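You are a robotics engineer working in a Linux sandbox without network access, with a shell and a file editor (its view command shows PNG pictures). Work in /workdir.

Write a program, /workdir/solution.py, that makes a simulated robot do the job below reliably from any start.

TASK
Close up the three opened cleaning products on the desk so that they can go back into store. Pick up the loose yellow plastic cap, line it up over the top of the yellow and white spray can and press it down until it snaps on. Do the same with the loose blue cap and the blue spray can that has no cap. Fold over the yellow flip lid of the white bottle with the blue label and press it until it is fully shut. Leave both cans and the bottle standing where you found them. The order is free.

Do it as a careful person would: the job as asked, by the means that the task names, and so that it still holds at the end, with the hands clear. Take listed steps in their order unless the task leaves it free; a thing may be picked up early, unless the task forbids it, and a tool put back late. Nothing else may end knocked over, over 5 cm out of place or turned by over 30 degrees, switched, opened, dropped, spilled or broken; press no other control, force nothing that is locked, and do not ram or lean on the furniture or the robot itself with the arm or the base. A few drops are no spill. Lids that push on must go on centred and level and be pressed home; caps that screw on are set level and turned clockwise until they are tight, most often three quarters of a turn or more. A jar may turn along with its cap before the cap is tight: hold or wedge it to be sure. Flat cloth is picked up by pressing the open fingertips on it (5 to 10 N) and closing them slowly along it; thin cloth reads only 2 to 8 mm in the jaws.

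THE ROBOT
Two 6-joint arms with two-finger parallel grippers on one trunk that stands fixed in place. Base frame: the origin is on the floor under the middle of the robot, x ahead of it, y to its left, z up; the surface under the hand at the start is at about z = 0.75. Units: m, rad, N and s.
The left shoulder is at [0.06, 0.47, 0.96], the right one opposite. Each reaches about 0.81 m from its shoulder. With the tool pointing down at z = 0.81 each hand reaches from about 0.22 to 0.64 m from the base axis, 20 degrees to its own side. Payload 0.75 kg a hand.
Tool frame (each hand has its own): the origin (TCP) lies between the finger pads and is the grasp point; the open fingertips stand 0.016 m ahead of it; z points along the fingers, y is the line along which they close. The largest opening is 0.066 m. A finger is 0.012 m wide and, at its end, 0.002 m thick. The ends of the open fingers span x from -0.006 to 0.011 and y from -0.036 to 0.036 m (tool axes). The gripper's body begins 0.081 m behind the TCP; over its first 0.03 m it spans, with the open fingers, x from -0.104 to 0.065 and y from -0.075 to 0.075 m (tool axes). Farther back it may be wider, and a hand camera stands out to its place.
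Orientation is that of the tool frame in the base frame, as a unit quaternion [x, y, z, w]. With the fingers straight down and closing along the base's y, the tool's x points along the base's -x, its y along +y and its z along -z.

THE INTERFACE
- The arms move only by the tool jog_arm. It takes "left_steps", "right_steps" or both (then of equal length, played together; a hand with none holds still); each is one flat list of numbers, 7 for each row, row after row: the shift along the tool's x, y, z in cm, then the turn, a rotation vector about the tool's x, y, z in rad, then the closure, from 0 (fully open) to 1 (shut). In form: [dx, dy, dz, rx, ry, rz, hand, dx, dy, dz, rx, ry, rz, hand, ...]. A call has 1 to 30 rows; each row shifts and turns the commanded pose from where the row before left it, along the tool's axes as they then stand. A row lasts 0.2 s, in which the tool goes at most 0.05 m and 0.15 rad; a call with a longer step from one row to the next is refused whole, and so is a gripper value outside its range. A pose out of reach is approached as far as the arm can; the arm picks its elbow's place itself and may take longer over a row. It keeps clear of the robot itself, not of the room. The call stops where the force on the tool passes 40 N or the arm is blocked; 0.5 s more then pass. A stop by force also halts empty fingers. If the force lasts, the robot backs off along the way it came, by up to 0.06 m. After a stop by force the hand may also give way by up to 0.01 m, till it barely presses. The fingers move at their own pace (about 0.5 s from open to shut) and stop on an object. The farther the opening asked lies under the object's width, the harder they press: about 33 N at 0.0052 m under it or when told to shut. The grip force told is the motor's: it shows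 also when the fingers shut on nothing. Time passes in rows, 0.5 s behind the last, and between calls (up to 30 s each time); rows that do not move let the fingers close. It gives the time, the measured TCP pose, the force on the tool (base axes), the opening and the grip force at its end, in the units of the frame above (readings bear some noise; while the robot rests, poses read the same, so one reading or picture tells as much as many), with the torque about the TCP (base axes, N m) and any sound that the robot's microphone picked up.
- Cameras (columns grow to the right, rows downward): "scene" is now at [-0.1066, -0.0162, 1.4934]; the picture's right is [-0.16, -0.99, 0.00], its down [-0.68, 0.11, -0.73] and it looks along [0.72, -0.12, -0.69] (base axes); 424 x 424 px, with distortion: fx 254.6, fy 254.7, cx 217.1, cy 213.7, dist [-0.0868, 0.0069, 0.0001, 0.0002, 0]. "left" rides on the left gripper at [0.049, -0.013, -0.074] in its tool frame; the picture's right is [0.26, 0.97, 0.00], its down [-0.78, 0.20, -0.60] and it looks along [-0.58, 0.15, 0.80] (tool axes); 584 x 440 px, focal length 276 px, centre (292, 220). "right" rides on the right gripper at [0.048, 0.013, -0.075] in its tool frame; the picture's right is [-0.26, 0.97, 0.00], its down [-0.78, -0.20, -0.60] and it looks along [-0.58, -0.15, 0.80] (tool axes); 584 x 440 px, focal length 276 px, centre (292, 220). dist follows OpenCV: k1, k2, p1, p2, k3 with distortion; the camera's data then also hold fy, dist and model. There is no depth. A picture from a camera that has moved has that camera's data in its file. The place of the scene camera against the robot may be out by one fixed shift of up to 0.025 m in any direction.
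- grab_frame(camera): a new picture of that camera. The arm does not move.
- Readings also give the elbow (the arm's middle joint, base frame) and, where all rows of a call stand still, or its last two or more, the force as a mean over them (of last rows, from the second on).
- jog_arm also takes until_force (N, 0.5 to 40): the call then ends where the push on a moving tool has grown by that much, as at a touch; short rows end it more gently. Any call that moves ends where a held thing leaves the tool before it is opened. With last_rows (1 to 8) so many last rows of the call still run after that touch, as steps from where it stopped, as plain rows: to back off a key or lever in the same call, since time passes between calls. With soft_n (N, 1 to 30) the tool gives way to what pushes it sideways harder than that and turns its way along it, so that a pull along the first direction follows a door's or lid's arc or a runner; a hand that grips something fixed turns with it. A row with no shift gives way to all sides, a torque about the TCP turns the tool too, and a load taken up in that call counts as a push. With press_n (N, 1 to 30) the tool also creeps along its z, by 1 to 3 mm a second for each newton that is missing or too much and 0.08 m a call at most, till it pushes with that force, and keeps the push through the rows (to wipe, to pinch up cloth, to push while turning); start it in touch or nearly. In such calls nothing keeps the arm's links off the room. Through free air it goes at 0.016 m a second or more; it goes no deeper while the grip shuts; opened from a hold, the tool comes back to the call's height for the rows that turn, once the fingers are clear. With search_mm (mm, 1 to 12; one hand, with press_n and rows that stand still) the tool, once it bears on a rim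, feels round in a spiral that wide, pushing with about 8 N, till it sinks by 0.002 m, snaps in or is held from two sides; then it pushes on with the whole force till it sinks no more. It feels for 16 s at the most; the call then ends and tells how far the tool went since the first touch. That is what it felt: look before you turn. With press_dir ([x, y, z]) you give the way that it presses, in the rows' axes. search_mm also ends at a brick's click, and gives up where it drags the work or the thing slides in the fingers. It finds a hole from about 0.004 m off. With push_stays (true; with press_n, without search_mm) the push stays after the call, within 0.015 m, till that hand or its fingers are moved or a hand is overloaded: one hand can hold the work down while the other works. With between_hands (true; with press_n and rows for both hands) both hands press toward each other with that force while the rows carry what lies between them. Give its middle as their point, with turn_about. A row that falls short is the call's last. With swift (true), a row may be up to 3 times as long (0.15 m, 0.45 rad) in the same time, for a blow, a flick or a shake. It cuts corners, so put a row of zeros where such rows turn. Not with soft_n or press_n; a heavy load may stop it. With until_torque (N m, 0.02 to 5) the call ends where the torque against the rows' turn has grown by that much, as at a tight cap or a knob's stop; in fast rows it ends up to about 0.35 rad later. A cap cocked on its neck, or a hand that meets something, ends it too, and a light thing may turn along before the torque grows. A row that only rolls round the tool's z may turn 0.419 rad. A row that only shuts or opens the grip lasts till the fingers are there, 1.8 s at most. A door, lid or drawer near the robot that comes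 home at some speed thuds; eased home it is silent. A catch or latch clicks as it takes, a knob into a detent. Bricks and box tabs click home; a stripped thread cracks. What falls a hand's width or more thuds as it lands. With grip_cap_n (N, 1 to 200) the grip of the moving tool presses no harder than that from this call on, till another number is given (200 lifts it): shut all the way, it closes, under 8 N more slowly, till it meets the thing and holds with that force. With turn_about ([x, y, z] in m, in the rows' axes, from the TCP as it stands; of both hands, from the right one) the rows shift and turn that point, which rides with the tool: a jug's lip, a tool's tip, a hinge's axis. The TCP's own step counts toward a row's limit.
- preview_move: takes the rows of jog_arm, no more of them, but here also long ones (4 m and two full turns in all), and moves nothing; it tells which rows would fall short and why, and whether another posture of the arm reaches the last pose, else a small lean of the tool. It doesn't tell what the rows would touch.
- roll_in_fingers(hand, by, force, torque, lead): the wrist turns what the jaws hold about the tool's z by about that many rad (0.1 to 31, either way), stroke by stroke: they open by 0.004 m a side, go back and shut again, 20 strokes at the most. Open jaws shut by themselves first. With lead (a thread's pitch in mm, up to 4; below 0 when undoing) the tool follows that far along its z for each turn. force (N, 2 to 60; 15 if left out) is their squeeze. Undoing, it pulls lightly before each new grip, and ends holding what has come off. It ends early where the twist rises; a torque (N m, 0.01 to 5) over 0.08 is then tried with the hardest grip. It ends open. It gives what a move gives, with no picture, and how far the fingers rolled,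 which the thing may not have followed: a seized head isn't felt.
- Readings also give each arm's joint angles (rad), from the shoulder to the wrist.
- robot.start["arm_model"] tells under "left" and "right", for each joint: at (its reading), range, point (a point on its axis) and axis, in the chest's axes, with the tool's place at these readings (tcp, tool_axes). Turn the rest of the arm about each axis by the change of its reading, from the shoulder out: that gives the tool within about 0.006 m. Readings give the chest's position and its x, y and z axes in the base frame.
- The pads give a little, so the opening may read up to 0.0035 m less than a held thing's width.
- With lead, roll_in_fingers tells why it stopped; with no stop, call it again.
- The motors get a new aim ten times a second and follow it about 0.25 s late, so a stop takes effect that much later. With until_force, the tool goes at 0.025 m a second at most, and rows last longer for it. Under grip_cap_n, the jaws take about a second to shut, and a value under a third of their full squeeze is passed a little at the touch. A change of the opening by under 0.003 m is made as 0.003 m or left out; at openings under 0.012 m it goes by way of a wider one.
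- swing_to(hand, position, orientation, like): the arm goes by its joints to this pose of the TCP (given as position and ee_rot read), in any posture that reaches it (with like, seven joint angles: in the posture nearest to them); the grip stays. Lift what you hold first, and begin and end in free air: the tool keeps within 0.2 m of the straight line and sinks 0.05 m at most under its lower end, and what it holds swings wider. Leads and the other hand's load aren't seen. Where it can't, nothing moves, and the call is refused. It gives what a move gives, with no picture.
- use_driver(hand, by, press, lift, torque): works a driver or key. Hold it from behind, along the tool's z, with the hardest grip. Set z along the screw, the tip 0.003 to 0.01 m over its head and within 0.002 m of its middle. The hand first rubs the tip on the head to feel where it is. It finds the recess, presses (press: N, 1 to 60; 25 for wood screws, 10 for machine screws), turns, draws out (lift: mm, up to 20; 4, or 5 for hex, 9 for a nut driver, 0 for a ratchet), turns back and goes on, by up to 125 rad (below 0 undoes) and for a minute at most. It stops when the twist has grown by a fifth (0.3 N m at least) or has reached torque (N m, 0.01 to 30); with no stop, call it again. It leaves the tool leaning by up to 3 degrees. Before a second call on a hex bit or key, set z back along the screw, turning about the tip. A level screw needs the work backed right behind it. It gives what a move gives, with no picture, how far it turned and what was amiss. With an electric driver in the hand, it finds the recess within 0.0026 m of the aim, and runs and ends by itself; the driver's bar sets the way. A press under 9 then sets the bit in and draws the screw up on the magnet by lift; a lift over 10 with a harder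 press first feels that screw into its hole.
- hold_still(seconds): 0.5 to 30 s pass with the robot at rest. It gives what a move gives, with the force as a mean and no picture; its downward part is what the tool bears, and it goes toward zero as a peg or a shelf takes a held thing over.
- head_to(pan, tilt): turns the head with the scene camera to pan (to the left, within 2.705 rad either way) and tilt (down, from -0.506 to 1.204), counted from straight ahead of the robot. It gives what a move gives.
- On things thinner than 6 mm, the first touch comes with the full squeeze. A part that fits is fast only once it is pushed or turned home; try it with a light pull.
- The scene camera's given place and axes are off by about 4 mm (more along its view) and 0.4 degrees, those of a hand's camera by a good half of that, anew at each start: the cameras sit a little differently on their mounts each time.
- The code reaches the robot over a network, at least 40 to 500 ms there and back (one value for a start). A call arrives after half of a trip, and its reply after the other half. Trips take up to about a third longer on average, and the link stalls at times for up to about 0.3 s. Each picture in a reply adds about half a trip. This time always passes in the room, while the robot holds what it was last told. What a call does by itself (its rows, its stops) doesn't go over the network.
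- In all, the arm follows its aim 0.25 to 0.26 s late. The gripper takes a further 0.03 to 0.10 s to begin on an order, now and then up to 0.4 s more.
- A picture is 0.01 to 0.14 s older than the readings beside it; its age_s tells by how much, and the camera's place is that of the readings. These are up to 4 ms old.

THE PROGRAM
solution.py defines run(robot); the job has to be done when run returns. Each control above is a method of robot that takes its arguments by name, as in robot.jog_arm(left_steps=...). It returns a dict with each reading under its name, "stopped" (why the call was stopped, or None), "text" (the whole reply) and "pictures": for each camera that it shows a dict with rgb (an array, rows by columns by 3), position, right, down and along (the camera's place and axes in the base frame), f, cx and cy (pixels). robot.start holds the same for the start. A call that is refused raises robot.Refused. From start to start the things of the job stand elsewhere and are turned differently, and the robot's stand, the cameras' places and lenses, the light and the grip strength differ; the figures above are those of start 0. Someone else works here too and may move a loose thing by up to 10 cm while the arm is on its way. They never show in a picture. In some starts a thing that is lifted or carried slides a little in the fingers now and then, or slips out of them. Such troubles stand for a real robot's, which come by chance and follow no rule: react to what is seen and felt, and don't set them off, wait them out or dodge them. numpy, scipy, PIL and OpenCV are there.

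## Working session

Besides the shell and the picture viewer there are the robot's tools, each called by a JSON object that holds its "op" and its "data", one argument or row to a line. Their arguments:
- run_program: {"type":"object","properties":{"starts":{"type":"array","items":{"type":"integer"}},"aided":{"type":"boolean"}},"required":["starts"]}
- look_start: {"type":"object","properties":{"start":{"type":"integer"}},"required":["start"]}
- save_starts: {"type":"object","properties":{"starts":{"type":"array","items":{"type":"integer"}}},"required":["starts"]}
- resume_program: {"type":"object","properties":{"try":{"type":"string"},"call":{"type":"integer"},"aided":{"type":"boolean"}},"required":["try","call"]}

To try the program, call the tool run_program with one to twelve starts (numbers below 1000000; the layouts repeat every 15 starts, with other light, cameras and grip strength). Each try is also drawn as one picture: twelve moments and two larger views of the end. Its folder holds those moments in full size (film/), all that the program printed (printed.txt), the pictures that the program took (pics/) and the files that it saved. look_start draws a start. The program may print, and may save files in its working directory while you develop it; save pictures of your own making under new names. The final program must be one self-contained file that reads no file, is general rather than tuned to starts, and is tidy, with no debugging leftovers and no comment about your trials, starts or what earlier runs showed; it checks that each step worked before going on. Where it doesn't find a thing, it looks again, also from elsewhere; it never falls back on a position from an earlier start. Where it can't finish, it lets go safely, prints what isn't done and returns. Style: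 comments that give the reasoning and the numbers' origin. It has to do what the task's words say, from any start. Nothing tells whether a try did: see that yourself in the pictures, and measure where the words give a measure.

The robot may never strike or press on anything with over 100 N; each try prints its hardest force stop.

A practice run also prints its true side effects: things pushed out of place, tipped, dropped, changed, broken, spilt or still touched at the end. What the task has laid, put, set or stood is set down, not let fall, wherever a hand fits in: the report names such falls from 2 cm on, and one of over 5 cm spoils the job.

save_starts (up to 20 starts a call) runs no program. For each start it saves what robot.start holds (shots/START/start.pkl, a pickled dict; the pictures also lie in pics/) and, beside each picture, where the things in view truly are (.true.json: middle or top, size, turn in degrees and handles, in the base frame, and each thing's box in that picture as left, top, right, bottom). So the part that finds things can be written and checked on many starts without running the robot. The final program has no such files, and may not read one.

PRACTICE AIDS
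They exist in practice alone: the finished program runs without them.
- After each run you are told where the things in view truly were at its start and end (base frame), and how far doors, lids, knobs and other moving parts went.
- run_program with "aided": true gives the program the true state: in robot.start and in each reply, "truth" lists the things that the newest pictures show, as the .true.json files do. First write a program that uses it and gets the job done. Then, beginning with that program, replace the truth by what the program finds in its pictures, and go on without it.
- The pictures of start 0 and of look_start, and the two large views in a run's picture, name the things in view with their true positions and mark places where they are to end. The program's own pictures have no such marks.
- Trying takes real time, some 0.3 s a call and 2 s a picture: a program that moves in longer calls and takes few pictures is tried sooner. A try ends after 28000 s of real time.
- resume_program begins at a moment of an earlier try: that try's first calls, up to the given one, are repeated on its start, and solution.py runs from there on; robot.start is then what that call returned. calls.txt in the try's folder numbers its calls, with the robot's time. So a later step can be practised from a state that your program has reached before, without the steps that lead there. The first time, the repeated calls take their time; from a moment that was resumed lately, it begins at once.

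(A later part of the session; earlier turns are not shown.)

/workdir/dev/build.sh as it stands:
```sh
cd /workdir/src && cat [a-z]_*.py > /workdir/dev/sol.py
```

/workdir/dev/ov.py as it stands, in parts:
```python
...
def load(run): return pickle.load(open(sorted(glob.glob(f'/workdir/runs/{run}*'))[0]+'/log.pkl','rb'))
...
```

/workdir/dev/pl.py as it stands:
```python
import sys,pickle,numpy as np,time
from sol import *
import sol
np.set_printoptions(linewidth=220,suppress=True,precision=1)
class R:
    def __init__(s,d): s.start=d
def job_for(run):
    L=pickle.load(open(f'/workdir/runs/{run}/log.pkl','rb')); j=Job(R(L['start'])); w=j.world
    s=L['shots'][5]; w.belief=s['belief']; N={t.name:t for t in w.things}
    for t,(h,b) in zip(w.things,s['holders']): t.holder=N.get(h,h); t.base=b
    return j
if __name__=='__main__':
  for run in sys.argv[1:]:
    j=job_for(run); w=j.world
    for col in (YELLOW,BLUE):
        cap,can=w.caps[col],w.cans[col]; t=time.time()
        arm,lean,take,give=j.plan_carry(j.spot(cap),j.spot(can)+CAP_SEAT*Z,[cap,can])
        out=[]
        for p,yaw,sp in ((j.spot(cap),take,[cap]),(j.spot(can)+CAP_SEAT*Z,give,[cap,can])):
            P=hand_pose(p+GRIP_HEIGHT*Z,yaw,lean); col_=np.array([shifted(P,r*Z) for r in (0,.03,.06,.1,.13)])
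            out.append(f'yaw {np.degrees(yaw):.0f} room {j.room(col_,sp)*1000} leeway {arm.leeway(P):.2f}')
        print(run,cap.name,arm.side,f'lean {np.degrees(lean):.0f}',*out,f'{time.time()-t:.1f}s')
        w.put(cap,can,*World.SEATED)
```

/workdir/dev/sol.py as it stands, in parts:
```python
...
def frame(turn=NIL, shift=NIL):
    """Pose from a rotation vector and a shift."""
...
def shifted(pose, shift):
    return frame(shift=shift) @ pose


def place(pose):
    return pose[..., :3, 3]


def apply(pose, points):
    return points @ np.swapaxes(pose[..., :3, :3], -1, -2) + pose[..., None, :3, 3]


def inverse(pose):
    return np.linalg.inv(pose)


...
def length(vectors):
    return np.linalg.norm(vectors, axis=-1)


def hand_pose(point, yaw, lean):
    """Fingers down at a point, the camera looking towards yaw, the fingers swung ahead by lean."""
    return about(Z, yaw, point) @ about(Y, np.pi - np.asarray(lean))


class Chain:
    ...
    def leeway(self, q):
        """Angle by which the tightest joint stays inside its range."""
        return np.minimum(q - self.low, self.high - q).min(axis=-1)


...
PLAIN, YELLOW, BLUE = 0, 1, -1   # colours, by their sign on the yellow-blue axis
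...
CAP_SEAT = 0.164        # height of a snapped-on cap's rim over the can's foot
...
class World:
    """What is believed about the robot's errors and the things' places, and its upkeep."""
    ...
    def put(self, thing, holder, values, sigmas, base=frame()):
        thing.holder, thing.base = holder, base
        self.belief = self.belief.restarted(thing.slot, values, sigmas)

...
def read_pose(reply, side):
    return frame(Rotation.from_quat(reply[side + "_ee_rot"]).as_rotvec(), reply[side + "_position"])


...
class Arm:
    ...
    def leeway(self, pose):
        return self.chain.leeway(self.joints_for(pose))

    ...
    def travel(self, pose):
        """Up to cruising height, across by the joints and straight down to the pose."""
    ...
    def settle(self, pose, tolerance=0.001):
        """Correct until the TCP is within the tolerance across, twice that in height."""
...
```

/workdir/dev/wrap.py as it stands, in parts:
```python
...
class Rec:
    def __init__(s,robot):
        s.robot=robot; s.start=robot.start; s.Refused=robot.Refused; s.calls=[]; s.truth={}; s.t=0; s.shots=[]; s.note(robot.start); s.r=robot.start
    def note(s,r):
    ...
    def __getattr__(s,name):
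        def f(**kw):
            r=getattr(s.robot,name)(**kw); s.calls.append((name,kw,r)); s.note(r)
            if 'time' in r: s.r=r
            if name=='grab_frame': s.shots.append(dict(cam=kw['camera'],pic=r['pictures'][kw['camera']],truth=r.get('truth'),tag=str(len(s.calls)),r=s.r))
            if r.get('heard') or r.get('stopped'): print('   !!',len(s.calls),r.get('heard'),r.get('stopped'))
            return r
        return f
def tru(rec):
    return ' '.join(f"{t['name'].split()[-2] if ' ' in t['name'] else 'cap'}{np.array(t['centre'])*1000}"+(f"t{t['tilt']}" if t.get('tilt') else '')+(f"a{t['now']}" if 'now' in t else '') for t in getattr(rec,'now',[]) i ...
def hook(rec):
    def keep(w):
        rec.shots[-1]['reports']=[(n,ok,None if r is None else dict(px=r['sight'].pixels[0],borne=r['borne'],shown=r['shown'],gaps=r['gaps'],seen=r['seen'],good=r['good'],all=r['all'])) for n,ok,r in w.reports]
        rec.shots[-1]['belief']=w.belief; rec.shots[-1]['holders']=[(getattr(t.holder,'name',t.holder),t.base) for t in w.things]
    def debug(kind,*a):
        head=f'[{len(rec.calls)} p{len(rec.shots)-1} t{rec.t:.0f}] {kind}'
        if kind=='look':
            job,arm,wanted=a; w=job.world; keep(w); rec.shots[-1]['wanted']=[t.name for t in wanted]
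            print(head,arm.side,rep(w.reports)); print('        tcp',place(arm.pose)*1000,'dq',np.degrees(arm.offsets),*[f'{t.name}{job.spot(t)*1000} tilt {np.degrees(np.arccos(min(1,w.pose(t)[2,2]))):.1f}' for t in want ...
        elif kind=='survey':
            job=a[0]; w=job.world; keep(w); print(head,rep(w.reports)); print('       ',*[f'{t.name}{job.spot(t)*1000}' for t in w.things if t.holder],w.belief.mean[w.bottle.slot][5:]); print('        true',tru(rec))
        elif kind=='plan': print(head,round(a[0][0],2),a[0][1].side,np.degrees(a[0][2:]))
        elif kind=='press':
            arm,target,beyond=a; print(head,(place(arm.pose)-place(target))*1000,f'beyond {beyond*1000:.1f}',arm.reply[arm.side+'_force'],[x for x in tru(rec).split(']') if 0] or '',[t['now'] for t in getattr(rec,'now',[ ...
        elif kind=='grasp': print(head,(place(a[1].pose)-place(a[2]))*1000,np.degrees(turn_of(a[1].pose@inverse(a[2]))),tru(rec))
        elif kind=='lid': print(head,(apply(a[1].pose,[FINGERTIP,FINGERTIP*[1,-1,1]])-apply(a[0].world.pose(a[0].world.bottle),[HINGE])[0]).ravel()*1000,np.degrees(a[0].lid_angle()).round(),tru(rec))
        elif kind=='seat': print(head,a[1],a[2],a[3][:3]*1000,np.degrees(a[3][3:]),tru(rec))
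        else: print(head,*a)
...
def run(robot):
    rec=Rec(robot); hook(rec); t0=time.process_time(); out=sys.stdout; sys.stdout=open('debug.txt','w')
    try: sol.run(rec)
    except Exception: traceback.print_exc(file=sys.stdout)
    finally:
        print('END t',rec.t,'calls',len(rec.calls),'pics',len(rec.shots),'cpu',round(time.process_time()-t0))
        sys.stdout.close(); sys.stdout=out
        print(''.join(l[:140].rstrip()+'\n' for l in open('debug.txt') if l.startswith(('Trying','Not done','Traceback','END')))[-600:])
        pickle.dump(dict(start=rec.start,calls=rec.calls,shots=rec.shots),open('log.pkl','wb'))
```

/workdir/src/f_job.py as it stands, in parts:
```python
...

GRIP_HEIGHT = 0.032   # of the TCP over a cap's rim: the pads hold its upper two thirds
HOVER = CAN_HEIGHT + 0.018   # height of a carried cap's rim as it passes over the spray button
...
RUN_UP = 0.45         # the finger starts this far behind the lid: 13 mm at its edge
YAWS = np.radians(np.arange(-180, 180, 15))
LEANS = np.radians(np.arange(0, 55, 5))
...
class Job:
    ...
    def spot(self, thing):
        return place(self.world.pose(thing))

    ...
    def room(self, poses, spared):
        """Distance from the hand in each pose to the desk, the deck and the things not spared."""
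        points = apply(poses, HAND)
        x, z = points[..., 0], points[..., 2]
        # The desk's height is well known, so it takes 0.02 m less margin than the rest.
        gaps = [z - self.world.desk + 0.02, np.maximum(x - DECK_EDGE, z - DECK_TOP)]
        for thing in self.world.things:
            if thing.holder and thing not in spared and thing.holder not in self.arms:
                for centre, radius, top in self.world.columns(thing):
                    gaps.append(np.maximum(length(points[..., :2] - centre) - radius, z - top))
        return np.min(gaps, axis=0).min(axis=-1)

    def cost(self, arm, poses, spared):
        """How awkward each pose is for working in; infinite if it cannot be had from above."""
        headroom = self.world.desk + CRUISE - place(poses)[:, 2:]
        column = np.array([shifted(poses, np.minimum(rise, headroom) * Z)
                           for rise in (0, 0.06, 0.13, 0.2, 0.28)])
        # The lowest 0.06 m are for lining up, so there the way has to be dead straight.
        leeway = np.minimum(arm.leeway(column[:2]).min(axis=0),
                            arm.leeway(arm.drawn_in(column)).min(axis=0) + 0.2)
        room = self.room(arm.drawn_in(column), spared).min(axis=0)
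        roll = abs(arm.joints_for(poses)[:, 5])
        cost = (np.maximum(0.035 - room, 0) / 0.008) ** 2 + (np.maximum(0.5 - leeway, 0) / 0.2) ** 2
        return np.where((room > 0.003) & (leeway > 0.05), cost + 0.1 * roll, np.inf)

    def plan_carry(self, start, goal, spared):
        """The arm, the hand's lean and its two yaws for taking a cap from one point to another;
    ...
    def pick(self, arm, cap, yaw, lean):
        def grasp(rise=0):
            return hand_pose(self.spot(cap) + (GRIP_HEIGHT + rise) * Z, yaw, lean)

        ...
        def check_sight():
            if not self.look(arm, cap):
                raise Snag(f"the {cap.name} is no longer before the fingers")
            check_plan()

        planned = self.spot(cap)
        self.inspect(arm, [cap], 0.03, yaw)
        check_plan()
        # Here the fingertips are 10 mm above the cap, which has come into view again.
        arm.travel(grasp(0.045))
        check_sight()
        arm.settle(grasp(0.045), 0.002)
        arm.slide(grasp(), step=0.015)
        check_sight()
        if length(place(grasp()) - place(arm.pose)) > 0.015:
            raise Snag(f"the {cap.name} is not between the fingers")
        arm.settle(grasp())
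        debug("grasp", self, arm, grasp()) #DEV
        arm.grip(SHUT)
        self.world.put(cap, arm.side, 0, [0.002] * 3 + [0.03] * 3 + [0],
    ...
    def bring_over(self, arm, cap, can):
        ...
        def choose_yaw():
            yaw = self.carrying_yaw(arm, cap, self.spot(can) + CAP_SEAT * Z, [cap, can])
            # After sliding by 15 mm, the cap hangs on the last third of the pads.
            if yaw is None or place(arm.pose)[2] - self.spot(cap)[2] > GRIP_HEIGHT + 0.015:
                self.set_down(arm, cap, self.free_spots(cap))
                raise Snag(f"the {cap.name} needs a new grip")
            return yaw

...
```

```bash
cd /workdir/dev; python - <<'E'
import pickle,numpy as np
L=pickle.load(open('/workdir/runs/014_start15/log.pkl','rb'))
last=None
for k,r in enumerate([L['start']]+[c[2] for c in L['calls']]):
    c=sorted(tuple(t['centre']) for t in r.get('truth') or [] if t['name']=='lid')
    if c and c!=last: print(k,r.get('time'),c); last=c
E
python su.py 014 | grep "^15"; cat ../runs/014_start15/printed.txt
```

```text
0 0.0 [(0.27, -0.28, 0.776)]
6 18.1 [(0.27, -0.28, 0.776), (0.27, -0.06, 0.776)]
24 45.9 [(0.27, -0.28, 0.776)]
25 48.4 [(0.27, -0.28, 0.776), (0.27, -0.06, 0.776)]
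34 63.9 [(0.27, -0.28, 0.776), (0.271, -0.059, 0.776)]
41 70.4 [(0.27, -0.28, 0.776), (0.274, -0.055, 0.777)]
42 72.1 [(0.27, -0.28, 0.776), (0.273, -0.058, 0.812)]
43 None [(0.27, -0.28, 0.776), (0.273, -0.058, 0.813)]
44 75.3 [(0.27, -0.28, 0.776), (0.272, -0.058, 1.066)]
45 79.7 [(0.27, -0.28, 0.776), (0.511, -0.423, 1.064)]
47 82.5 [(0.27, -0.28, 0.776), (0.484, -0.242, 1.068)]
48 83.8 [(0.27, -0.28, 0.776), (0.485, -0.245, 0.989)]
49 None [(0.27, -0.28, 0.776), (0.485, -0.245, 0.988)]
50 85.8 [(0.27, -0.28, 0.776), (0.492, -0.237, 0.988)]
51 87.5 [(0.27, -0.28, 0.776), (0.493, -0.239, 0.954)]
52 88.3 [(0.27, -0.28, 0.776), (0.492, -0.237, 0.953)]
54 90.1 [(0.27, -0.28, 0.776), (0.492, -0.237, 0.956)]
55 91.0 [(0.27, -0.28, 0.776), (0.49, -0.241, 0.953)]
56 91.9 [(0.27, -0.28, 0.776), (0.492, -0.236, 0.956)]
57 92.7 [(0.27, -0.28, 0.776), (0.493, -0.239, 0.954)]
58 93.6 [(0.27, -0.28, 0.776), (0.491, -0.237, 0.953)]
59 94.5 [(0.27, -0.28, 0.776), (0.491, -0.238, 0.953)]
60 95.3 [(0.27, -0.28, 0.776), (0.492, -0.238, 0.951)]
61 96.2 [(0.27, -0.28, 0.776), (0.49, -0.237, 0.95)]
62 97.0 [(0.27, -0.28, 0.776), (0.493, -0.238, 0.947)]
63 97.9 [(0.27, -0.28, 0.776), (0.492, -0.24, 0.944)]
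64 98.8 [(0.27, -0.28, 0.776), (0.491, -0.237, 0.941)]
65 99.6 [(0.27, -0.28, 0.776), (0.492, -0.237, 0.941)]
66 100.5 [(0.27, -0.28, 0.776), (0.492, -0.238, 0.941)]
68 102.2 [(0.27, -0.28, 0.776), (0.492, -0.238, 0.94)]
70 104.8 [(0.27, -0.28, 0.776), (0.492, -0.239, 0.94)]
89 140.9 [(0.272, -0.28, 0.816), (0.492, -0.239, 0.94)]
91 146.4 [(0.27, -0.281, 1.061), (0.492, -0.239, 0.94)]
92 152.5 [(0.365, -0.556, 1.065), (0.492, -0.239, 0.94)]
94 155.9 [(0.39, -0.374, 1.064), (0.492, -0.239, 0.94)]
95 157.1 [(0.389, -0.378, 0.989), (0.492, -0.239, 0.94)]
96 None [(0.389, -0.378, 0.988), (0.492, -0.239, 0.94)]
97 158.9 [(0.396, -0.373, 0.987), (0.492, -0.239, 0.94)]
98 160.6 [(0.397, -0.371, 0.953), (0.492, -0.239, 0.94)]
99 161.4 [(0.397, -0.373, 0.953), (0.492, -0.239, 0.94)]
101 163.2 [(0.397, -0.374, 0.95), (0.492, -0.239, 0.94)]
102 164.1 [(0.396, -0.373, 0.947), (0.492, -0.239, 0.94)]
103 165.0 [(0.397, -0.372, 0.944), (0.492, -0.239, 0.94)]
104 165.9 [(0.397, -0.373, 0.941), (0.492, -0.239, 0.94)]
105 166.8 [(0.398, -0.372, 0.941), (0.492, -0.239, 0.94)]
106 167.7 [(0.397, -0.372, 0.94), (0.492, -0.239, 0.94)]
108 170.1 [(0.396, -0.372, 0.94), (0.492, -0.239, 0.94)]
15 20,-91L(0.65) 15,135,30R(0.2) 15,150,15R(0.42) | click,snap,snap | Fz 16 | low 0.81 blue can p20 | seats a-1 -1.0/0.2 -0.5/0.3 | moved [] fails [] tries 0  
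END t 181.8 calls 115 pics 24 cpu 26
```

```bash
cd /workdir/dev; cat > sl.py <<'E'
import sys,glob,pickle,numpy as np
from sol import *
np.set_printoptions(linewidth=220,suppress=True,precision=0)
for d in sorted(sum([glob.glob(f'/workdir/runs/{a}_*') for a in sys.argv[1:]],[]),key=lambda d:int(d.split('start')[-1])):
    L=pickle.load(open(d+'/log.pkl','rb')); out=[]; last={}; tot=0
    for k,(n,kw,r) in enumerate(L['calls']):
        if 'time' not in r: continue
        for side in ('left','right'):
            if 0.04<r[side+'_grip_width']<0.058:
                T=read_pose(r,side); caps=[t for t in r.get('truth') or [] if t['name']=='lid' and np.linalg.norm(t['centre']-place(T))<0.06]
                if caps:
                    v=apply(inverse(T),np.array([caps[0]['centre']]))[0]*1000; v=np.append(v,caps[0]['tilt'])
                    if side in last:
                        dv=v-last[side][0]; tot+=r['time']-last[side][1]
                        if abs(dv[2])>3.2 or abs(dv[0])>4.5: out.append(f"[c{k+1} +{last[side][1]-last[side][2]:.0f}..{r['time']-last[side][2]:.0f}s {dv} z{caps[0]['centre'][2]:.2f}]")
                    last[side]=(v,r['time'],last[side][2] if side in last else r['time'])
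            else: last.pop(side,None)
    if out: print(d.split('/')[-1],f'{tot:.0f}s',*out)
E
python sl.py 011 012 013 014 016
```

```text
011_start1 32s [c113 +12..15s [-5.  2.  0.  1.] z1.06]
012_start1 223s [c93 +65..68s [ 7. -8.  4. -2.] z1.05] [c95 +68..76s [-3.  5.  6.  6.] z1.05] [c101 +94..98s [7. 1. 2. 1.] z1.04] [c102 +98..101s [ -7.  -2. -11.  -1.] z0.83] [c104 +104..111s [-2. -2.  3.  6.] z1.05] [c110 +122..131s [-4. -2.  8. 10.] z1.08] [c111 +131..137s [ 8.  9. -1. -9.] z1.05] [c115 +143..146s [ -9.  -3. -13.  -4.] z0.83] [c131 +184..191s [-0. -2.  3.  1.] z1.10] [c132 +191..193s [-1. -2.  5.  1.] z1.10] [c137 +199..206s [-1.  6.  8. -1.] z1.04] [c140 +209..217s [-2.  1.  9.  5.] z1.03]
011_start2 125s [c61 +7..10s [10.  3. -1.  1.] z1.05] [c135 +6..12s [ 2.  8. -5.  1.] z1.06]
012_start2 96s [c37 +0..2s [ 1. -1.  4.  4.] z0.80] [c40 +7..10s [9. 2. 2. 0.] z1.05] [c85 +6..13s [ 3.  7. -4. -1.] z1.06]
011_start3 37s [c107 +6..13s [-1. -2.  5.  1.] z1.05] [c120 +27..30s [1. 0. 4. 1.] z0.95] [c125 +34..35s [2. 0. 5. 2.] z0.94]
011_start5 36s [c49 +6..11s [-3. -1.  5.  2.] z1.05]
013_start5 54s [c49 +6..10s [-4. -1.  4.  1.] z1.06]
011_start6 120s [c151 +2..6s [-4. -0.  6.  0.] z1.05] [c152 +6..11s [6. 1. 6. 3.] z1.05] [c163 +24..28s [3. 4. 5. 0.] z1.05] [c164 +28..29s [2. 0. 5. 2.] z0.98] [c175 +40..43s [ 1. -2.  6. -1.] z1.03] [c177 +43..48s [ 6.  2.  0. -1.] z1.03]
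013_start6 78s [c44 +15..18s [1. 3. 5. 3.] z1.06]
011_start7 63s [c70 +5..12s [ 5. 14.  5. 13.] z1.06] [c118 +7..12s [-7. 10.  4. -1.] z1.06]
012_start7 64s [c66 +5..12s [ 7. 10.  5.  0.] z1.07] [c125 +6..8s [ 5. -0. -1.  0.] z1.06]
013_start8 84s [c78 +2..6s [ 5.  2. -1.  0.] z1.06] [c79 +6..14s [-5. -4.  1. 16.] z1.05]
011_start10 40s [c76 +6..11s [5. 3. 0. 3.] z1.06]
013_start10 62s [c40 +5..9s [11.  4. -2.  1.] z1.06] [c95 +11..14s [0. 4. 6. 2.] z1.06] [c96 +14..15s [ 2. -1.  3.  2.] z0.98]
011_start11 41s [c104 +6..13s [-5. -4.  0.  0.] z1.06]
014_start11 61s [c48 +5..10s [-4.  2. -3.  1.] z1.06]
014_start12 190s [c45 +6..9s [ 1. -9. -5.  0.] z1.06]
014_start13 66s [c45 +5..10s [ 3. -5. 11.  1.] z1.07] [c47 +10..13s [ 7. -6.  4. -1.] z1.06] [c97 +2..5s [ 8.  2. -1.  1.] z1.06] [c98 +5..12s [-6. 10. -5.  1.] z1.06] [c101 +13..16s [ 5. -0.  1.  0.] z1.07]
014_start14 62s [c44 +5..11s [ 3.  5. -4.  1.] z1.07]
014_start16 79s [c43 +7..14s [-1.  9. -4.  1.] z1.06] [c97 +15..19s [-5.  2. -1. -1.] z1.06]
014_start17 75s [c42 +6..9s [ 9.  3. -2.  2.] z1.06] [c99 +6..12s [ 3.  8. -4.  1.] z1.06]
014_start20 52s [c49 +6..10s [-4.  0.  4.  1.] z1.05] [c93 +12..17s [ 5. -3.  0.  1.] z1.06]
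014_start21 83s [c100 +2..6s [-5. -0.  0.  0.] z1.06]
014_start22 68s [c43 +5..12s [ 6. 13.  5. 13.] z1.06] [c44 +12..15s [ -6.   2.   1. -14.] z1.07] [c93 +6..8s [ 5. -1. -1.  0.] z1.06]
016_start23 75s [c96 +2..6s [ 5.  3. -0.  1.] z1.06]
016_start25 62s [c42 +5..10s [11.  4. -2.  1.] z1.06]
016_start26 64s [c44 +6..11s [-4.  2. -4.  1.] z1.06]
016_start28 65s [c43 +6..9s [ 2. -5.  5.  1.] z1.07] [c45 +9..12s [ 4. -2.  4.  0.] z1.06] [c96 +2..4s [ 7. -0.  1.  3.] z1.06] [c97 +4..11s [-3. 10. -5.  0.] z1.06] [c100 +12..15s [ 5. -1.  1.  0.] z1.07]
016_start30 83s [c94 +2..8s [ 3. -2.  3.  4.] z1.06]
016_start31 72s [c56 +17..20s [ 2. -0.  3. -1.] z0.99] [c58 +21..22s [2. 1. 6. 0.] z0.94]
016_start32 64s [c49 +6..9s [10.  2. -1.  2.] z1.06]
```

```bash
cd /workdir/dev; cat > sl.py <<'E'
import sys,glob,pickle,numpy as np
from sol import *
np.set_printoptions(linewidth=220,suppress=True,precision=0)
n=0
for d in sorted(sum([glob.glob(f'/workdir/runs/{a}_*') for a in sys.argv[1:]],[]),key=lambda d:int(d.split('start')[-1])):
    L=pickle.load(open(d+'/log.pkl','rb')); out=[]; last={}; w=World(L['start']); n+=1
    for k,s in enumerate(L['shots']):
        if 'belief' not in s: continue
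        for t,(h,b) in zip(w.things,s['holders']):
            if h in ('left','right'):
                if h!=s['cam']: continue
                own=s['belief'].mean[t.slot]; P=frame(own[3:6],own[:3])@b
                c=apply(P,np.array([[0,0,.032]]))[0]*1000; ax=P[:3,2]; now=s['r']['time']
                if t.name in last:
                    c0,ax0,t0,ts=last[t.name]; da=np.degrees(np.arccos(min(1,ax@ax0)))
                    if length(c-c0)>2 or da>2.5: out.append(f"[{t.name[0]} p{k} +{t0-ts:.0f}..{now-ts:.0f}s {c-c0} {da:.0f}deg]")
                last[t.name]=(c,ax,now,last[t.name][3] if t.name in last else now)
            else: last.pop(t.name,None)
    if out: print(d.split('/')[-1],*out)
print(n)
E
python sl.py 011 012 013 014 016
```

```text
012_start1 [y p22 +58..67s [ 3. -1.  6.] 6deg] [y p25 +92..110s [-1. -0. -1.] 9deg] [y p28 +138..145s [-4.  0. -8.] 3deg] [y p30 +145..163s [ 0. -1.  2.] 1deg] [y p34 +179..197s [ 1.  0. 10.] 3deg] [y p36 +208..222s [ 2. -0. 12.] 1deg]
012_start2 [y p11 +0..8s [ 1. -0.  4.] 2deg]
011_start3 [b p28 +0..12s [1. 0. 5.] 0deg] [b p31 +22..25s [ 2. -1.  4.] 1deg]
011_start6 [b p32 +0..9s [ 2. -0. 12.] 4deg] [b p36 +23..34s [ 5.  0. 10.] 3deg] [b p38 +34..41s [3. 0. 5.] 2deg]
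013_start6 [y p12 +13..17s [-0. -0.  5.] 3deg]
011_start10 [b p21 +10..18s [ 1. -1.  3.] 2deg]
013_start10 [b p21 +9..14s [ 2. -0. 13.] 8deg]
016_start28 [b p21 +11..15s [ 1. -0.  0.] 5deg]
016_start30 [b p20 +0..12s [ 1. -0.  7.] 5deg]
016_start31 [y p12 +0..10s [ 1. -0.  2.] 0deg] [y p13 +10..15s [2. 0. 7.] 1deg] [y p14 +15..26s [5. 0. 9.] 1deg]
016_start32 [b p20 +0..9s [ 0. -0.  3.] 1deg]
48
```

```bash
cd /workdir/dev; python - <<'E'
s=open('wrap.py').read()
s=s.replace("""        def f(**kw):
            r=getattr(s.robot,name)(**kw); s.calls""","""        def f(**kw):
            fake=False
            if name=='jog_arm' and getattr(s,'drop',None) is not None:
                skip,share=s.drop
                if skip: s.drop=(skip-1,share)
                else:
                    s.drop=None; key=list(kw)[0]; rows=np.array(kw[key]).reshape(-1,7); k=min(int(share*len(rows)),24)
                    rows=np.vstack([rows,np.zeros((6,7))])[:k+6]; rows[k:k+3,6]=0.05; rows[k+3:,6]=1; rows[k+3:,:6]=0
                    kw={key:rows.ravel().tolist()}; fake=True
            r=getattr(s.robot,name)(**kw)
            if fake: r['stopped']='the held thing left the tool'; print('FAULT drop',r[key[:-6]+'_position'])
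            s.calls""")
s=s.replace("""    def debug(kind,*a):
""","""    import os,re
    faults=eval(open('/workdir/dev/faults.txt').read()); counts={}
    key=round(rec.start['pictures']['scene']['f'],1),
    try: me=faults.pop(0); open('/workdir/dev/faults.txt','w').write(repr(faults))
    except IndexError: me=[]
    print('FAULTS',me,os.getcwd())
    def inject(kind,a):
        # a fault: (name of wanted thing, held?, n-th such look, action, args)
        if kind=='look': job,arm,wanted=a; keys=[(t.name,t.holder==arm.side) for t in wanted]
        elif kind=='survey': job=a[0]; keys=[('survey',False)]
        else: return
        for k in keys:
            counts[k]=counts.get(k,0)+1
            for name,held,n,act,*args in me:
                if (name,held)==k and n==counts[k]:
                    w=job.world; N={t.name:t for t in w.things}
                    if act=='drop': rec.drop=tuple(args)
                    if act=='shift': w.belief.mean[N[args[0]].slot][:2]+=args[1:3]; print('FAULT shift',args)
                    if act=='exec': exec(args[0],dict(globals(),job=job,w=w,N=N,rec=rec))
    def debug(kind,*a):
        show(kind,*a); inject(kind,a)
    def show(kind,*a):
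""")
s=s.replace("""print('END t',rec.t""","""print('LAST',tru(rec)); print('END t',rec.t""")
s=s.replace("""('Trying','Not done','Traceback','END')))[-600:]""","""('Trying','Not done','Traceback','END','FAULT '))) [-900:]""")
open('wrap.py','w').write(s)
E
cd ../src; python - <<'E'
s=open('f_job.py').read()
s=s.replace("GRIP_HEIGHT = 0.032   # of the TCP over a cap's rim: the pads hold its upper two thirds","GRIP_HEIGHT = 0.025   # of the TCP over a cap's rim: a deep hold, the fingertips 7 mm off the desk")
s=s.replace("""            # After sliding by 15 mm, the cap hangs on the last third of the pads.
            if yaw is None or place(arm.pose)[2] - self.spot(cap)[2] > GRIP_HEIGHT + 0.015:""","""            # A cap that has slid till the TCP is at its top hangs on the last 16 mm of the pads.
            if yaw is None or place(arm.pose)[2] - self.spot(cap)[2] > cap.shape.top:""")
s=s.replace("""        # Here the fingertips are 10 mm above the cap, which has come into view again.
        arm.travel(grasp(0.045))
        check_sight()
        arm.settle(grasp(0.045), 0.002)""","""        # Here the fingertips are 10 mm above the cap, which has come into view again.
        arm.travel(grasp(0.052))
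        check_sight()
        arm.settle(grasp(0.052), 0.002)""")
open('f_job.py','w').write(s)
E
sh ../dev/build.sh; cd ../dev; python pl.py $(cd ../runs; ls -d 016_* 014_start2[0-2]) 2>&1 | cut -c1-200
```

```text
014_start20 yellow cap right lean 10 yaw 60 room [27.3 42.7 42.7 52.  65. ] leeway 0.48 yaw 15 room [ 97.2 101.4 118.3 152.2 161.6] leeway 0.78 1.1s
014_start20 blue cap right lean 15 yaw -45 room [26.4 26.4 28.7 51.7 66.5] leeway 0.39 yaw 15 room [ 99.6 122.5 145.5 159.2 161.2] leeway 0.55 1.1s
014_start21 yellow cap right lean 5 yaw 165 room [28.1 32.6 32.6 33.6 41.6] leeway 0.56 yaw 45 room [103.8 112.9 120.1 133.7 141.3] leeway 0.81 1.1s
014_start21 blue cap right lean 5 yaw -165 room [27.7 28.7 28.7 28.7 29.7] leeway 0.31 yaw 15 room [107.1 107.1 109.8 123.2 130.6] leeway 0.79 1.1s
014_start22 yellow cap left lean 15 yaw -180 room [26.7 29.9 34.9 38.9 55.4] leeway 0.46 yaw -30 room [ 58.7  77.9  84.8  93.6 110.1] leeway 0.52 1.1s
014_start22 blue cap left lean 10 yaw -75 room [27.3 50.  53.2 53.2 54.4] leeway 0.48 yaw -30 room [36.  57.5 68.4 80.1 89.7] leeway 0.75 1.1s
016_start23 yellow cap right lean 15 yaw 135 room [26.7 36.5 44.2 54.3 56.3] leeway 0.52 yaw 45 room [120.1 146.6 159.6 190.5 194.8] leeway 0.59 1.2s
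016_start23 blue cap right lean 30 yaw 120 room [25.6 26.9 26.9 26.9 26.9] leeway 0.42 yaw -30 room [146.6 152.8 165.4 178.3 184.7] leeway 0.48 1.2s
016_start24 yellow cap left lean 20 yaw -180 room [26.2 29.  29.  34.3 50.6] leeway 0.35 yaw -60 room [25.5 41.  54.1 74.5 85.8] leeway 0.69 1.1s
016_start24 blue cap right lean 10 yaw -180 room [14.6 14.6 14.6 16.9 33.4] leeway 0.39 yaw 45 room [113.8 123.6 153.6 189.  204.9] leeway 0.71 1.1s
016_start25 yellow cap left lean 20 yaw 45 room [3.1 3.1 3.1 3.1 7.3] leeway 0.43 yaw -60 room [ 45.3  59.3  72.7  88.9 104.5] leeway 0.60 1.1s
016_start25 blue cap right lean 15 yaw 165 room [26.7 55.9 61.4 67.  67. ] leeway 0.54 yaw 30 room [163.2 179.3 190.4 205.7 220.2] leeway 0.57 1.1s
016_start26 yellow cap right lean 30 yaw 135 room [25.6 46.2 49.4 56.3 61.5] leeway 0.57 yaw 30 room [ 37.8  51.7  64.8  88.1 104.6] leeway 0.53 1.1s
016_start26 blue cap right lean 15 yaw 165 room [26.7 56.7 63.  68.7 71.6] leeway 0.45 yaw 30 room [55.2 61.2 67.1 73.  87.6] leeway 0.71 1.1s
016_start27 yellow cap right lean 5 yaw -180 room [19.1 19.1 19.1 19.2 34.9] leeway 0.48 yaw 60 room [ 93.1 123.1 148.9 180.1 204.6] leeway 0.80 1.1s
016_start27 blue cap right lean 35 yaw 150 room [20.9 20.9 20.9 24.9 24.9] leeway 0.46 yaw 45 room [123.1 141.6 158.9 190.6 220.6] leeway 0.50 1.1s
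016_start28 yellow cap right lean 35 yaw 120 room [25.6 55.6 70.2 70.2 70.2] leeway 0.51 yaw 30 room [50.4 56.2 62.5 79.6 93.5] leeway 0.44 1.1s
016_start28 blue cap right lean 15 yaw -75 room [26.7 31.6 31.6 31.6 40.2] leeway 0.47 yaw 15 room [171.2 171.2 171.2 171.2 181.7] leeway 0.60 1.1s
016_start29 yellow cap right lean 15 yaw -180 room [26.7 31.5 37.4 38.6 55.6] leeway 0.44 yaw 45 room [ 62.2  78.7 106.9 119.5 129.3] leeway 0.61 1.1s
016_start29 blue cap right lean 10 yaw -180 room [24.7 24.9 24.9 27.6 39.9] leeway 0.38 yaw 30 room [ 86.7  91.6  94.7 105.8 112.1] leeway 0.65 1.1s
016_start30 yellow cap right lean 15 yaw 135 room [26.7 40.3 48.1 56.3 63.7] leeway 0.53 yaw 30 room [ 62.2  78.7  99.7 112.6 122.9] leeway 0.70 1.1s
016_start30 blue cap right lean 15 yaw 165 room [26.7 37.5 39.4 39.4 42.2] leeway 0.46 yaw 15 room [ 90.2  90.7  92.2 106.2 111.5] leeway 0.56 1.1s
016_start31 yellow cap right lean 25 yaw -180 room [19.6 19.6 19.6 29.5 46. ] leeway 0.39 yaw 45 room [112.  112.  118.  139.1 153.4] leeway 0.61 1.1s
016_start31 blue cap right lean 15 yaw -180 room [ 7.9  8.4  8.4 11.5 28.2] leeway 0.44 yaw 30 room [119.3 129.6 150.7 179.  179. ] leeway 0.55 1.1s
016_start32 yellow cap right lean 10 yaw 105 room [27.3 28.6 28.6 30.6 36.4] leeway 0.51 yaw 45 room [100.  109.8 114.  129.9 136. ] leeway 0.76 1.1s
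016_start32 blue cap right lean 15 yaw 165 room [26.7 56.7 66.7 75.5 75.5] leeway 0.51 yaw 30 room [ 92.2  92.3 103.  116.  126.3] leeway 0.73 1.2s
016_start33 yellow cap right lean 30 yaw 135 room [25.6 39.7 42.9 49.9 60.3] leeway 0.49 yaw 45 room [ 49.5  66.1  85.6 110.1 127.4] leeway 0.53 1.1s
016_start33 blue cap right lean 15 yaw 165 room [26.7 50.  56.3 62.  64.9] leeway 0.47 yaw 30 room [ 86.2  89.1  91.2 105.9 112.3] leeway 0.68 1.2s
016_start34 yellow cap left lean 10 yaw -135 room [27.3 30.3 39.5 52.  60.3] leeway 0.47 yaw -45 room [36.2 53.  59.5 77.1 86.9] leeway 0.77 1.2s
016_start34 blue cap right lean 30 yaw 135 room [25.6 44.1 47.3 54.3 59.9] leeway 0.52 yaw 45 room [133.3 133.3 133.3 136.5 140. ] leeway 0.51 1.2s
```

```bash
cd /workdir/src; python - <<'E'
s=open('f_job.py').read()
s=s.replace("""        # The desk's height is well known, so it takes 0.02 m less margin than the rest.
        gaps = [z - self.world.desk + 0.02,""","""        # The desk's height is well known, so it takes a fifth of the margin that the rest does.
        gaps = [5 * (z - self.world.desk),""")
open('f_job.py','w').write(s)
E
sh ../dev/build.sh; cd ../dev; cat > pl2.py <<'E'
from pl import *
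j=job_for('016_start25'); w=j.world; cap=w.caps[YELLOW]
Y_=np.radians(np.arange(-180,180,3))
for arm in j.arms.values():
  for lean in np.radians([-30,-15,0,10,15,20,25,30,35,40]):
    P=hand_pose(j.spot(cap)+GRIP_HEIGHT*Z,Y_,lean); col=np.array([shifted(P,r*Z) for r in (0,.03,.06,.1,.13)])
    room=j.room(col,[cap]).min(0); lw=arm.leeway(P); room[lw<0.05]=-1; k=np.argsort(-room)[:4]
    print(arm.side,round(np.degrees(lean)),np.degrees(Y_[k]),room[k]*1000)
E
python pl2.py
cat > pl3.py <<'E'
from pl import *
import sys
rng=np.random.default_rng(1); bad=[]; n=0
for run in ['016_start%d'%k for k in range(23,35)]+['014_start2%d'%k for k in range(3)]:
    j=job_for(run); w=j.world
    for col in (YELLOW,BLUE):
        cap,can=w.caps[col],w.cans[col]; home=w.belief.mean[cap.slot][:2].copy(); j.homes=[j.spot(c) for c in w.caps.values()]
        for k in range(3):
            while True:
                a=rng.uniform(0,6.3); p=home+rng.uniform(.04,.1)*np.array([np.cos(a),np.sin(a)])
                if p[0]>0.2 and all(length(j.spot(t)[:2]-p)>(0.085 if t is w.bottle else 0.07) for t in w.things if t is not cap and t.holder=='desk'): break
            w.belief.mean[cap.slot][:2]=p; n+=1
            if not j.plan_carry(j.spot(cap),j.spot(can)+CAP_SEAT*Z,[cap,can]):
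                rel=j.plan_carry(j.spot(cap),j.spot(cap),[cap])
                print(run,cap.name,p*1000,'relay' if rel else 'NONE',[(t.name,((j.spot(t)[:2]-p)*1000).round()) for t in w.things if t is not cap and t.holder=='desk' and length(j.spot(t)[:2]-p)<.15],flush=True)
        w.belief.mean[cap.slot][:2]=home
        w.put(cap,can,*World.SEATED)
print(n)
E
python pl3.py
```

```text
left -30 [-111. -117. -114. -108.] [-5.9 -5.9 -5.9 -7.4]
left -15 [168. 174. 171. 177.] [3.5 3.4 3.3 3.2]
left 0 [-135.   24. -138.  -42.] [ -9.   -9.6  -9.8 -10.3]
left 10 [ 36. -54. -51.  33.] [2.4 1.7 1.  0. ]
left 15 [ 39. -54. -57.  36.] [4.5 3.9 3.5 2.9]
left 20 [-57. -60. -54.  45.] [6.5 5.2 3.7 3.1]
left 25 [51. 48. 54. 45.] [ 2.   1.  -1.  -1.4]
left 30 [54. 57. 60. 51.] [-0.9 -0.9 -1.9 -2.6]
left 35 [69. 51. 63. 60.] [-6.1 -6.5 -6.5 -6.5]
left 40 [-90.  72.  75.  69.] [-4.9 -5.4 -6.7 -7.5]
right -30 [-96. -93. -90. -78.] [-13.5 -17.2 -20.6 -20.9]
right -15 [168. 174. 171. 177.] [3.5 3.4 3.3 3.2]
right 0 [-135.  120.   24. -138.] [-9.  -9.1 -9.6 -9.8]
right 10 [ 36. -54. -51.  33.] [2.4 1.7 1.  0. ]
right 15 [ 39. -54. -57.  36.] [4.5 3.9 3.5 2.9]
right 20 [-54.  45.  42.  39.] [3.7 3.1 2.9 1.3]
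right 25 [51. 48. 54. 45.] [ 2.   1.  -1.  -1.4]
right 30 [51. 48. 45. 42.] [-2.6 -3.1 -4.3 -6.6]
right 35 [45. 39. 42. 36.] [-11.5 -12.5 -12.5 -13.2]
right 40 [ 42.  93.  39. 102.] [-16.7 -18.3 -19.2 -20.2]
016_start29 blue cap [ 203.4 -302.1] NONE [('blue can', array([111., -40.]))]
016_start31 yellow cap [221.7  77.5] relay [('bottle', array([109.,  53.]))]
90
```

```bash
cd /workdir/src; python - <<'E'
s=open('f_job.py').read()
s=s.replace("YAWS = np.radians(np.arange(-180, 180, 15))","YAWS = np.radians(np.arange(-180, 180, 7.5))")
s=s.replace("""        return np.where((room > 0.003) & (leeway > 0.05), cost + 0.1 * roll, np.inf)""","""        # The boxes that stand for the hand are a few millimetres too big.
        return np.where((room > -0.002) & (leeway > 0.05), cost + 0.1 * roll, np.inf)""")
open('f_job.py','w').write(s)
E
sh ../dev/build.sh; cd ../dev; cat > faults.txt <<'E'
[[('yellow cap',True,1,'drop',0,0.3)],
 [('yellow cap',True,1,'drop',1,0.5)],
 [('yellow cap',True,2,'drop',0,0.5)],
 [('yellow cap',True,3,'drop',0,0.1)],
 [('blue cap',True,3,'drop',1,0.1)],
 [('blue cap',True,4,'drop',0,0.1)]]
E
```

```text
(no output)
```

{"op": "run_program", "data": {
  "starts": [35,36,37,38,39,41],
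  "aided": true
}}

```text
start 35: the program ran to its end; ended at 2 s after 1 calls; force stops 0; side effects: none; picture: runs/017_start35/film.png
truly, at the start (base frame, m): furniture polish can middle [0.54, -0.283, 0.847], turned 163.0 degrees; air freshener can middle [0.349, -0.355, 0.847], turned 30.0 degrees; cream cleaner flip lid middle [0.47, 0.13, 0.974], turned to 110.0 degrees (shut 0.0, open 150.0); cream cleaner middle [0.44, 0.13, 0.853], turned -90.0 degrees; lid middle [0.32, -0.01, 0.776], turned -90.0 degrees; lid middle [0.32, -0.23, 0.776], turned -90.0 degrees
truly, at the end (base frame, m): furniture polish can middle [0.54, -0.283, 0.847], turned 163.0 degrees; air freshener can middle [0.349, -0.355, 0.847], turned 30.0 degrees; cream cleaner flip lid middle [0.47, 0.13, 0.974], turned to 110.0 degrees (shut 0.0, open 150.0); cream cleaner middle [0.44, 0.13, 0.853], turned -90.0 degrees; lid middle [0.32, -0.01, 0.776], turned -90.0 degrees; lid middle [0.32, -0.23, 0.776], turned -90.0 degrees
truly, parts that move: cream cleaner flip lid turns from 0 (shut) to 150 (open) degrees: 110 at the start, 110 to 110 on the way, 110 at the end
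FAULTS [('yellow cap', True, 2, 'drop', 0, 0.5)] /workdir/runs/017_start35
Traceback (most recent call last):
END t 2.2 calls 1 pics 0 cpu 0

start 36: the program ran to its end; ended at 2 s after 1 calls; force stops 0; side effects: none; picture: runs/017_start36/film.png
truly, at the start (base frame, m): furniture polish can middle [0.334, -0.173, 0.847], turned -115.0 degrees; air freshener can middle [0.422, -0.365, 0.847], turned -44.0 degrees; cream cleaner flip lid middle [0.421, 0.08, 0.974], turned to 110.0 degrees (shut 0.0, open 150.0); lid middle [0.27, -0.28, 0.776], turned -90.0 degrees; squeegee middle [0.29, 0.62, 0.762], turned -90.0 degrees; paper ball middle [0.48, 0.561, 0.766], turned -90.0 degrees; lid middle [0.27, -0.06, 0.776], turned -90.0 degrees
truly, at the end (base frame, m): furniture polish can middle [0.334, -0.173, 0.847], turned -115.0 degrees; air freshener can middle [0.422, -0.365, 0.847], turned -44.0 degrees; cream cleaner flip lid middle [0.421, 0.08, 0.974], turned to 110.0 degrees (shut 0.0, open 150.0); lid middle [0.27, -0.28, 0.776], turned -90.0 degrees; squeegee middle [0.29, 0.62, 0.762], turned -90.0 degrees; paper ball middle [0.48, 0.561, 0.766], turned -90.0 degrees; lid middle [0.27, -0.06, 0.776], turned -90.0 degrees
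truly, parts that move: cream cleaner flip lid turns from 0 (shut) to 150 (open) degrees: 110 at the start, 110 to 110 on the way, 110 at the end
FAULTS [('blue cap', True, 4, 'drop', 0, 0.1)] /workdir/runs/017_start36
Traceback (most recent call last):
END t 2.2 calls 1 pics 0 cpu 0

start 37: the program ran to its end; ended at 2 s after 1 calls; force stops 0; side effects: none; picture: runs/017_start37/film.png
truly, at the start (base frame, m): furniture polish can middle [0.39, 0.336, 0.847], turned -167.0 degrees; air freshener can middle [0.45, 0.21, 0.847], turned -15.0 degrees; cream cleaner flip lid middle [0.241, 0.425, 0.974], turned to 110.0 degrees (shut 0.0, open 150.0); cream cleaner middle [0.219, 0.404, 0.853], turned -46.0 degrees; lid middle [0.233, 0.219, 0.776], turned -45.0 degrees
truly, at the end (base frame, m): furniture polish can middle [0.39, 0.336, 0.847], turned -167.0 degrees; air freshener can middle [0.45, 0.21, 0.847], turned -15.0 degrees; cream cleaner flip lid middle [0.241, 0.425, 0.974], turned to 110.0 degrees (shut 0.0, open 150.0); cream cleaner middle [0.219, 0.404, 0.853], turned -46.0 degrees; lid middle [0.233, 0.219, 0.776], turned -45.0 degrees
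truly, parts that move: cream cleaner flip lid turns from 0 (shut) to 150 (open) degrees: 110 at the start, 110 to 110 on the way, 110 at the end
FAULTS [('blue cap', True, 3, 'drop', 1, 0.1)] /workdir/runs/017_start37
Traceback (most recent call last):
END t 2.2 calls 1 pics 0 cpu 0

start 38: the program ran to its end; ended at 2 s after 1 calls; force stops 0; side effects: none; picture: runs/017_start38/film.png
truly, at the start (base frame, m): furniture polish can middle [0.367, -0.203, 0.847], turned -3.0 degrees; air freshener can middle [0.553, -0.455, 0.847], turned -114.0 degrees; cream cleaner flip lid middle [0.421, 0.08, 0.974], turned to 110.0 degrees (shut 0.0, open 150.0); lid middle [0.27, -0.28, 0.776], turned -90.0 degrees; paper ball middle [0.48, 0.561, 0.766], turned -90.0 degrees; squeegee middle [0.29, 0.62, 0.762], turned -90.0 degrees; lid middle [0.27, -0.06, 0.776], turned -90.0 degrees; paper cup middle [0.55, 0.68, 0.806], turned -90.0 degrees
truly, at the end (base frame, m): furniture polish can middle [0.367, -0.203, 0.847], turned -3.0 degrees; air freshener can middle [0.553, -0.455, 0.847], turned -114.0 degrees; cream cleaner flip lid middle [0.421, 0.08, 0.974], turned to 110.0 degrees (shut 0.0, open 150.0); lid middle [0.27, -0.28, 0.776], turned -90.0 degrees; paper ball middle [0.48, 0.561, 0.766], turned -90.0 degrees; squeegee middle [0.29, 0.62, 0.762], turned -90.0 degrees; lid middle [0.27, -0.06, 0.776], turned -90.0 degrees; paper cup middle [0.55, 0.68, 0.806], turned -90.0 degrees
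truly, parts that move: cream cleaner flip lid turns from 0 (shut) to 150 (open) degrees: 110 at the start, 110 to 110 on the way, 110 at the end
FAULTS [('yellow cap', True, 1, 'drop', 1, 0.5)] /workdir/runs/017_start38
Traceback (most recent call last):
END t 2.1 calls 1 pics 0 cpu 0

start 39: the program ran to its end; ended at 2 s after 1 calls; force stops 0; side effects: none; picture: runs/017_start39/film.png
truly, at the start (base frame, m): furniture polish can middle [0.454, 0.091, 0.847], turned 142.0 degrees; air freshener can middle [0.33, -0.17, 0.847], turned -170.0 degrees; cream cleaner flip lid middle [0.371, 0.13, 0.974], turned to 110.0 degrees (shut 0.0, open 150.0); cream cleaner middle [0.34, 0.13, 0.853], turned -90.0 degrees; lid middle [0.22, -0.01, 0.776], turned -90.0 degrees; lid middle [0.22, -0.23, 0.776], turned -90.0 degrees
truly, at the end (base frame, m): furniture polish can middle [0.454, 0.091, 0.847], turned 142.0 degrees; air freshener can middle [0.33, -0.17, 0.847], turned -170.0 degrees; cream cleaner flip lid middle [0.371, 0.13, 0.974], turned to 110.0 degrees (shut 0.0, open 150.0); cream cleaner middle [0.34, 0.13, 0.853], turned -90.0 degrees; lid middle [0.22, -0.01, 0.776], turned -90.0 degrees; lid middle [0.22, -0.23, 0.776], turned -90.0 degrees
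truly, parts that move: cream cleaner flip lid turns from 0 (shut) to 150 (open) degrees: 110 at the start, 110 to 110 on the way, 110 at the end
FAULTS [('yellow cap', True, 3, 'drop', 0, 0.1)] /workdir/runs/017_start39
Traceback (most recent call last):
END t 2.3 calls 1 pics 0 cpu 0

start 41: the program ran to its end; ended at 2 s after 1 calls; force stops 0; side effects: none; picture: runs/017_start41/film.png
truly, at the start (base frame, m): furniture polish can middle [0.532, -0.099, 0.847], turned -49.0 degrees; air freshener can middle [0.49, -0.219, 0.847], turned -32.0 degrees; cream cleaner flip lid middle [0.421, 0.08, 0.974], turned to 110.0 degrees (shut 0.0, open 150.0); cream cleaner middle [0.39, 0.08, 0.853], turned -90.0 degrees; lid middle [0.27, -0.06, 0.776], turned -90.0 degrees; lid middle [0.27, -0.28, 0.776], turned -90.0 degrees
truly, at the end (base frame, m): furniture polish can middle [0.532, -0.099, 0.847], turned -49.0 degrees; air freshener can middle [0.49, -0.219, 0.847], turned -32.0 degrees; cream cleaner flip lid middle [0.421, 0.08, 0.974], turned to 110.0 degrees (shut 0.0, open 150.0); cream cleaner middle [0.39, 0.08, 0.853], turned -90.0 degrees; lid middle [0.27, -0.06, 0.776], turned -90.0 degrees; lid middle [0.27, -0.28, 0.776], turned -90.0 degrees
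truly, parts that move: cream cleaner flip lid turns from 0 (shut) to 150 (open) degrees: 110 at the start, 110 to 110 on the way, 110 at the end
FAULTS [('yellow cap', True, 1, 'drop', 0, 0.3)] /workdir/runs/017_start41
Traceback (most recent call last):
END t 2.2 calls 1 pics 0 cpu 0
```

```bash
cd /workdir/dev; tail -5 ../runs/017_start35/debug.txt | cut -c1-150; python - <<'E'
s=open('wrap.py').read()
s=s.replace("getattr(s,'drop',None) is not None","s.drop is not None").replace("s.robot=robot;","s.drop=None; s.now=[]; s.robot=robot;")
a=s.index("    key=round("); b=s.index("    def inject")
s=s[:a]+"    me=faults.get(int(os.getcwd().split('start')[-1]),[])\n"+s[b:]
s=s.replace("'FAULT '","'FAULT'")
open('wrap.py','w').write(s)
E
cat > faults.txt <<'E'
{35:[('yellow cap',True,1,'drop',0,0.3)],
 36:[('yellow cap',True,1,'drop',1,0.5)],
 37:[('yellow cap',True,2,'drop',0,0.5)],
 38:[('yellow cap',True,3,'drop',0,0.1)],
 39:[('blue cap',True,3,'drop',1,0.1)],
 41:[('blue cap',True,4,'drop',0,0.1)]}
E
```

```text
    skip,share=s.drop
    ^^^^^^^^^^
TypeError: cannot unpack non-iterable function object
LAST polish[ 540. -283.  847.] freshener[ 349. -355.  847.] flip[470. 130. 974.]a110.0 cream[440. 130. 853.] cap[320. -10. 776.] cap[ 320. -230.  776.
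END t 2.2 calls 1 pics 0 cpu 0
```

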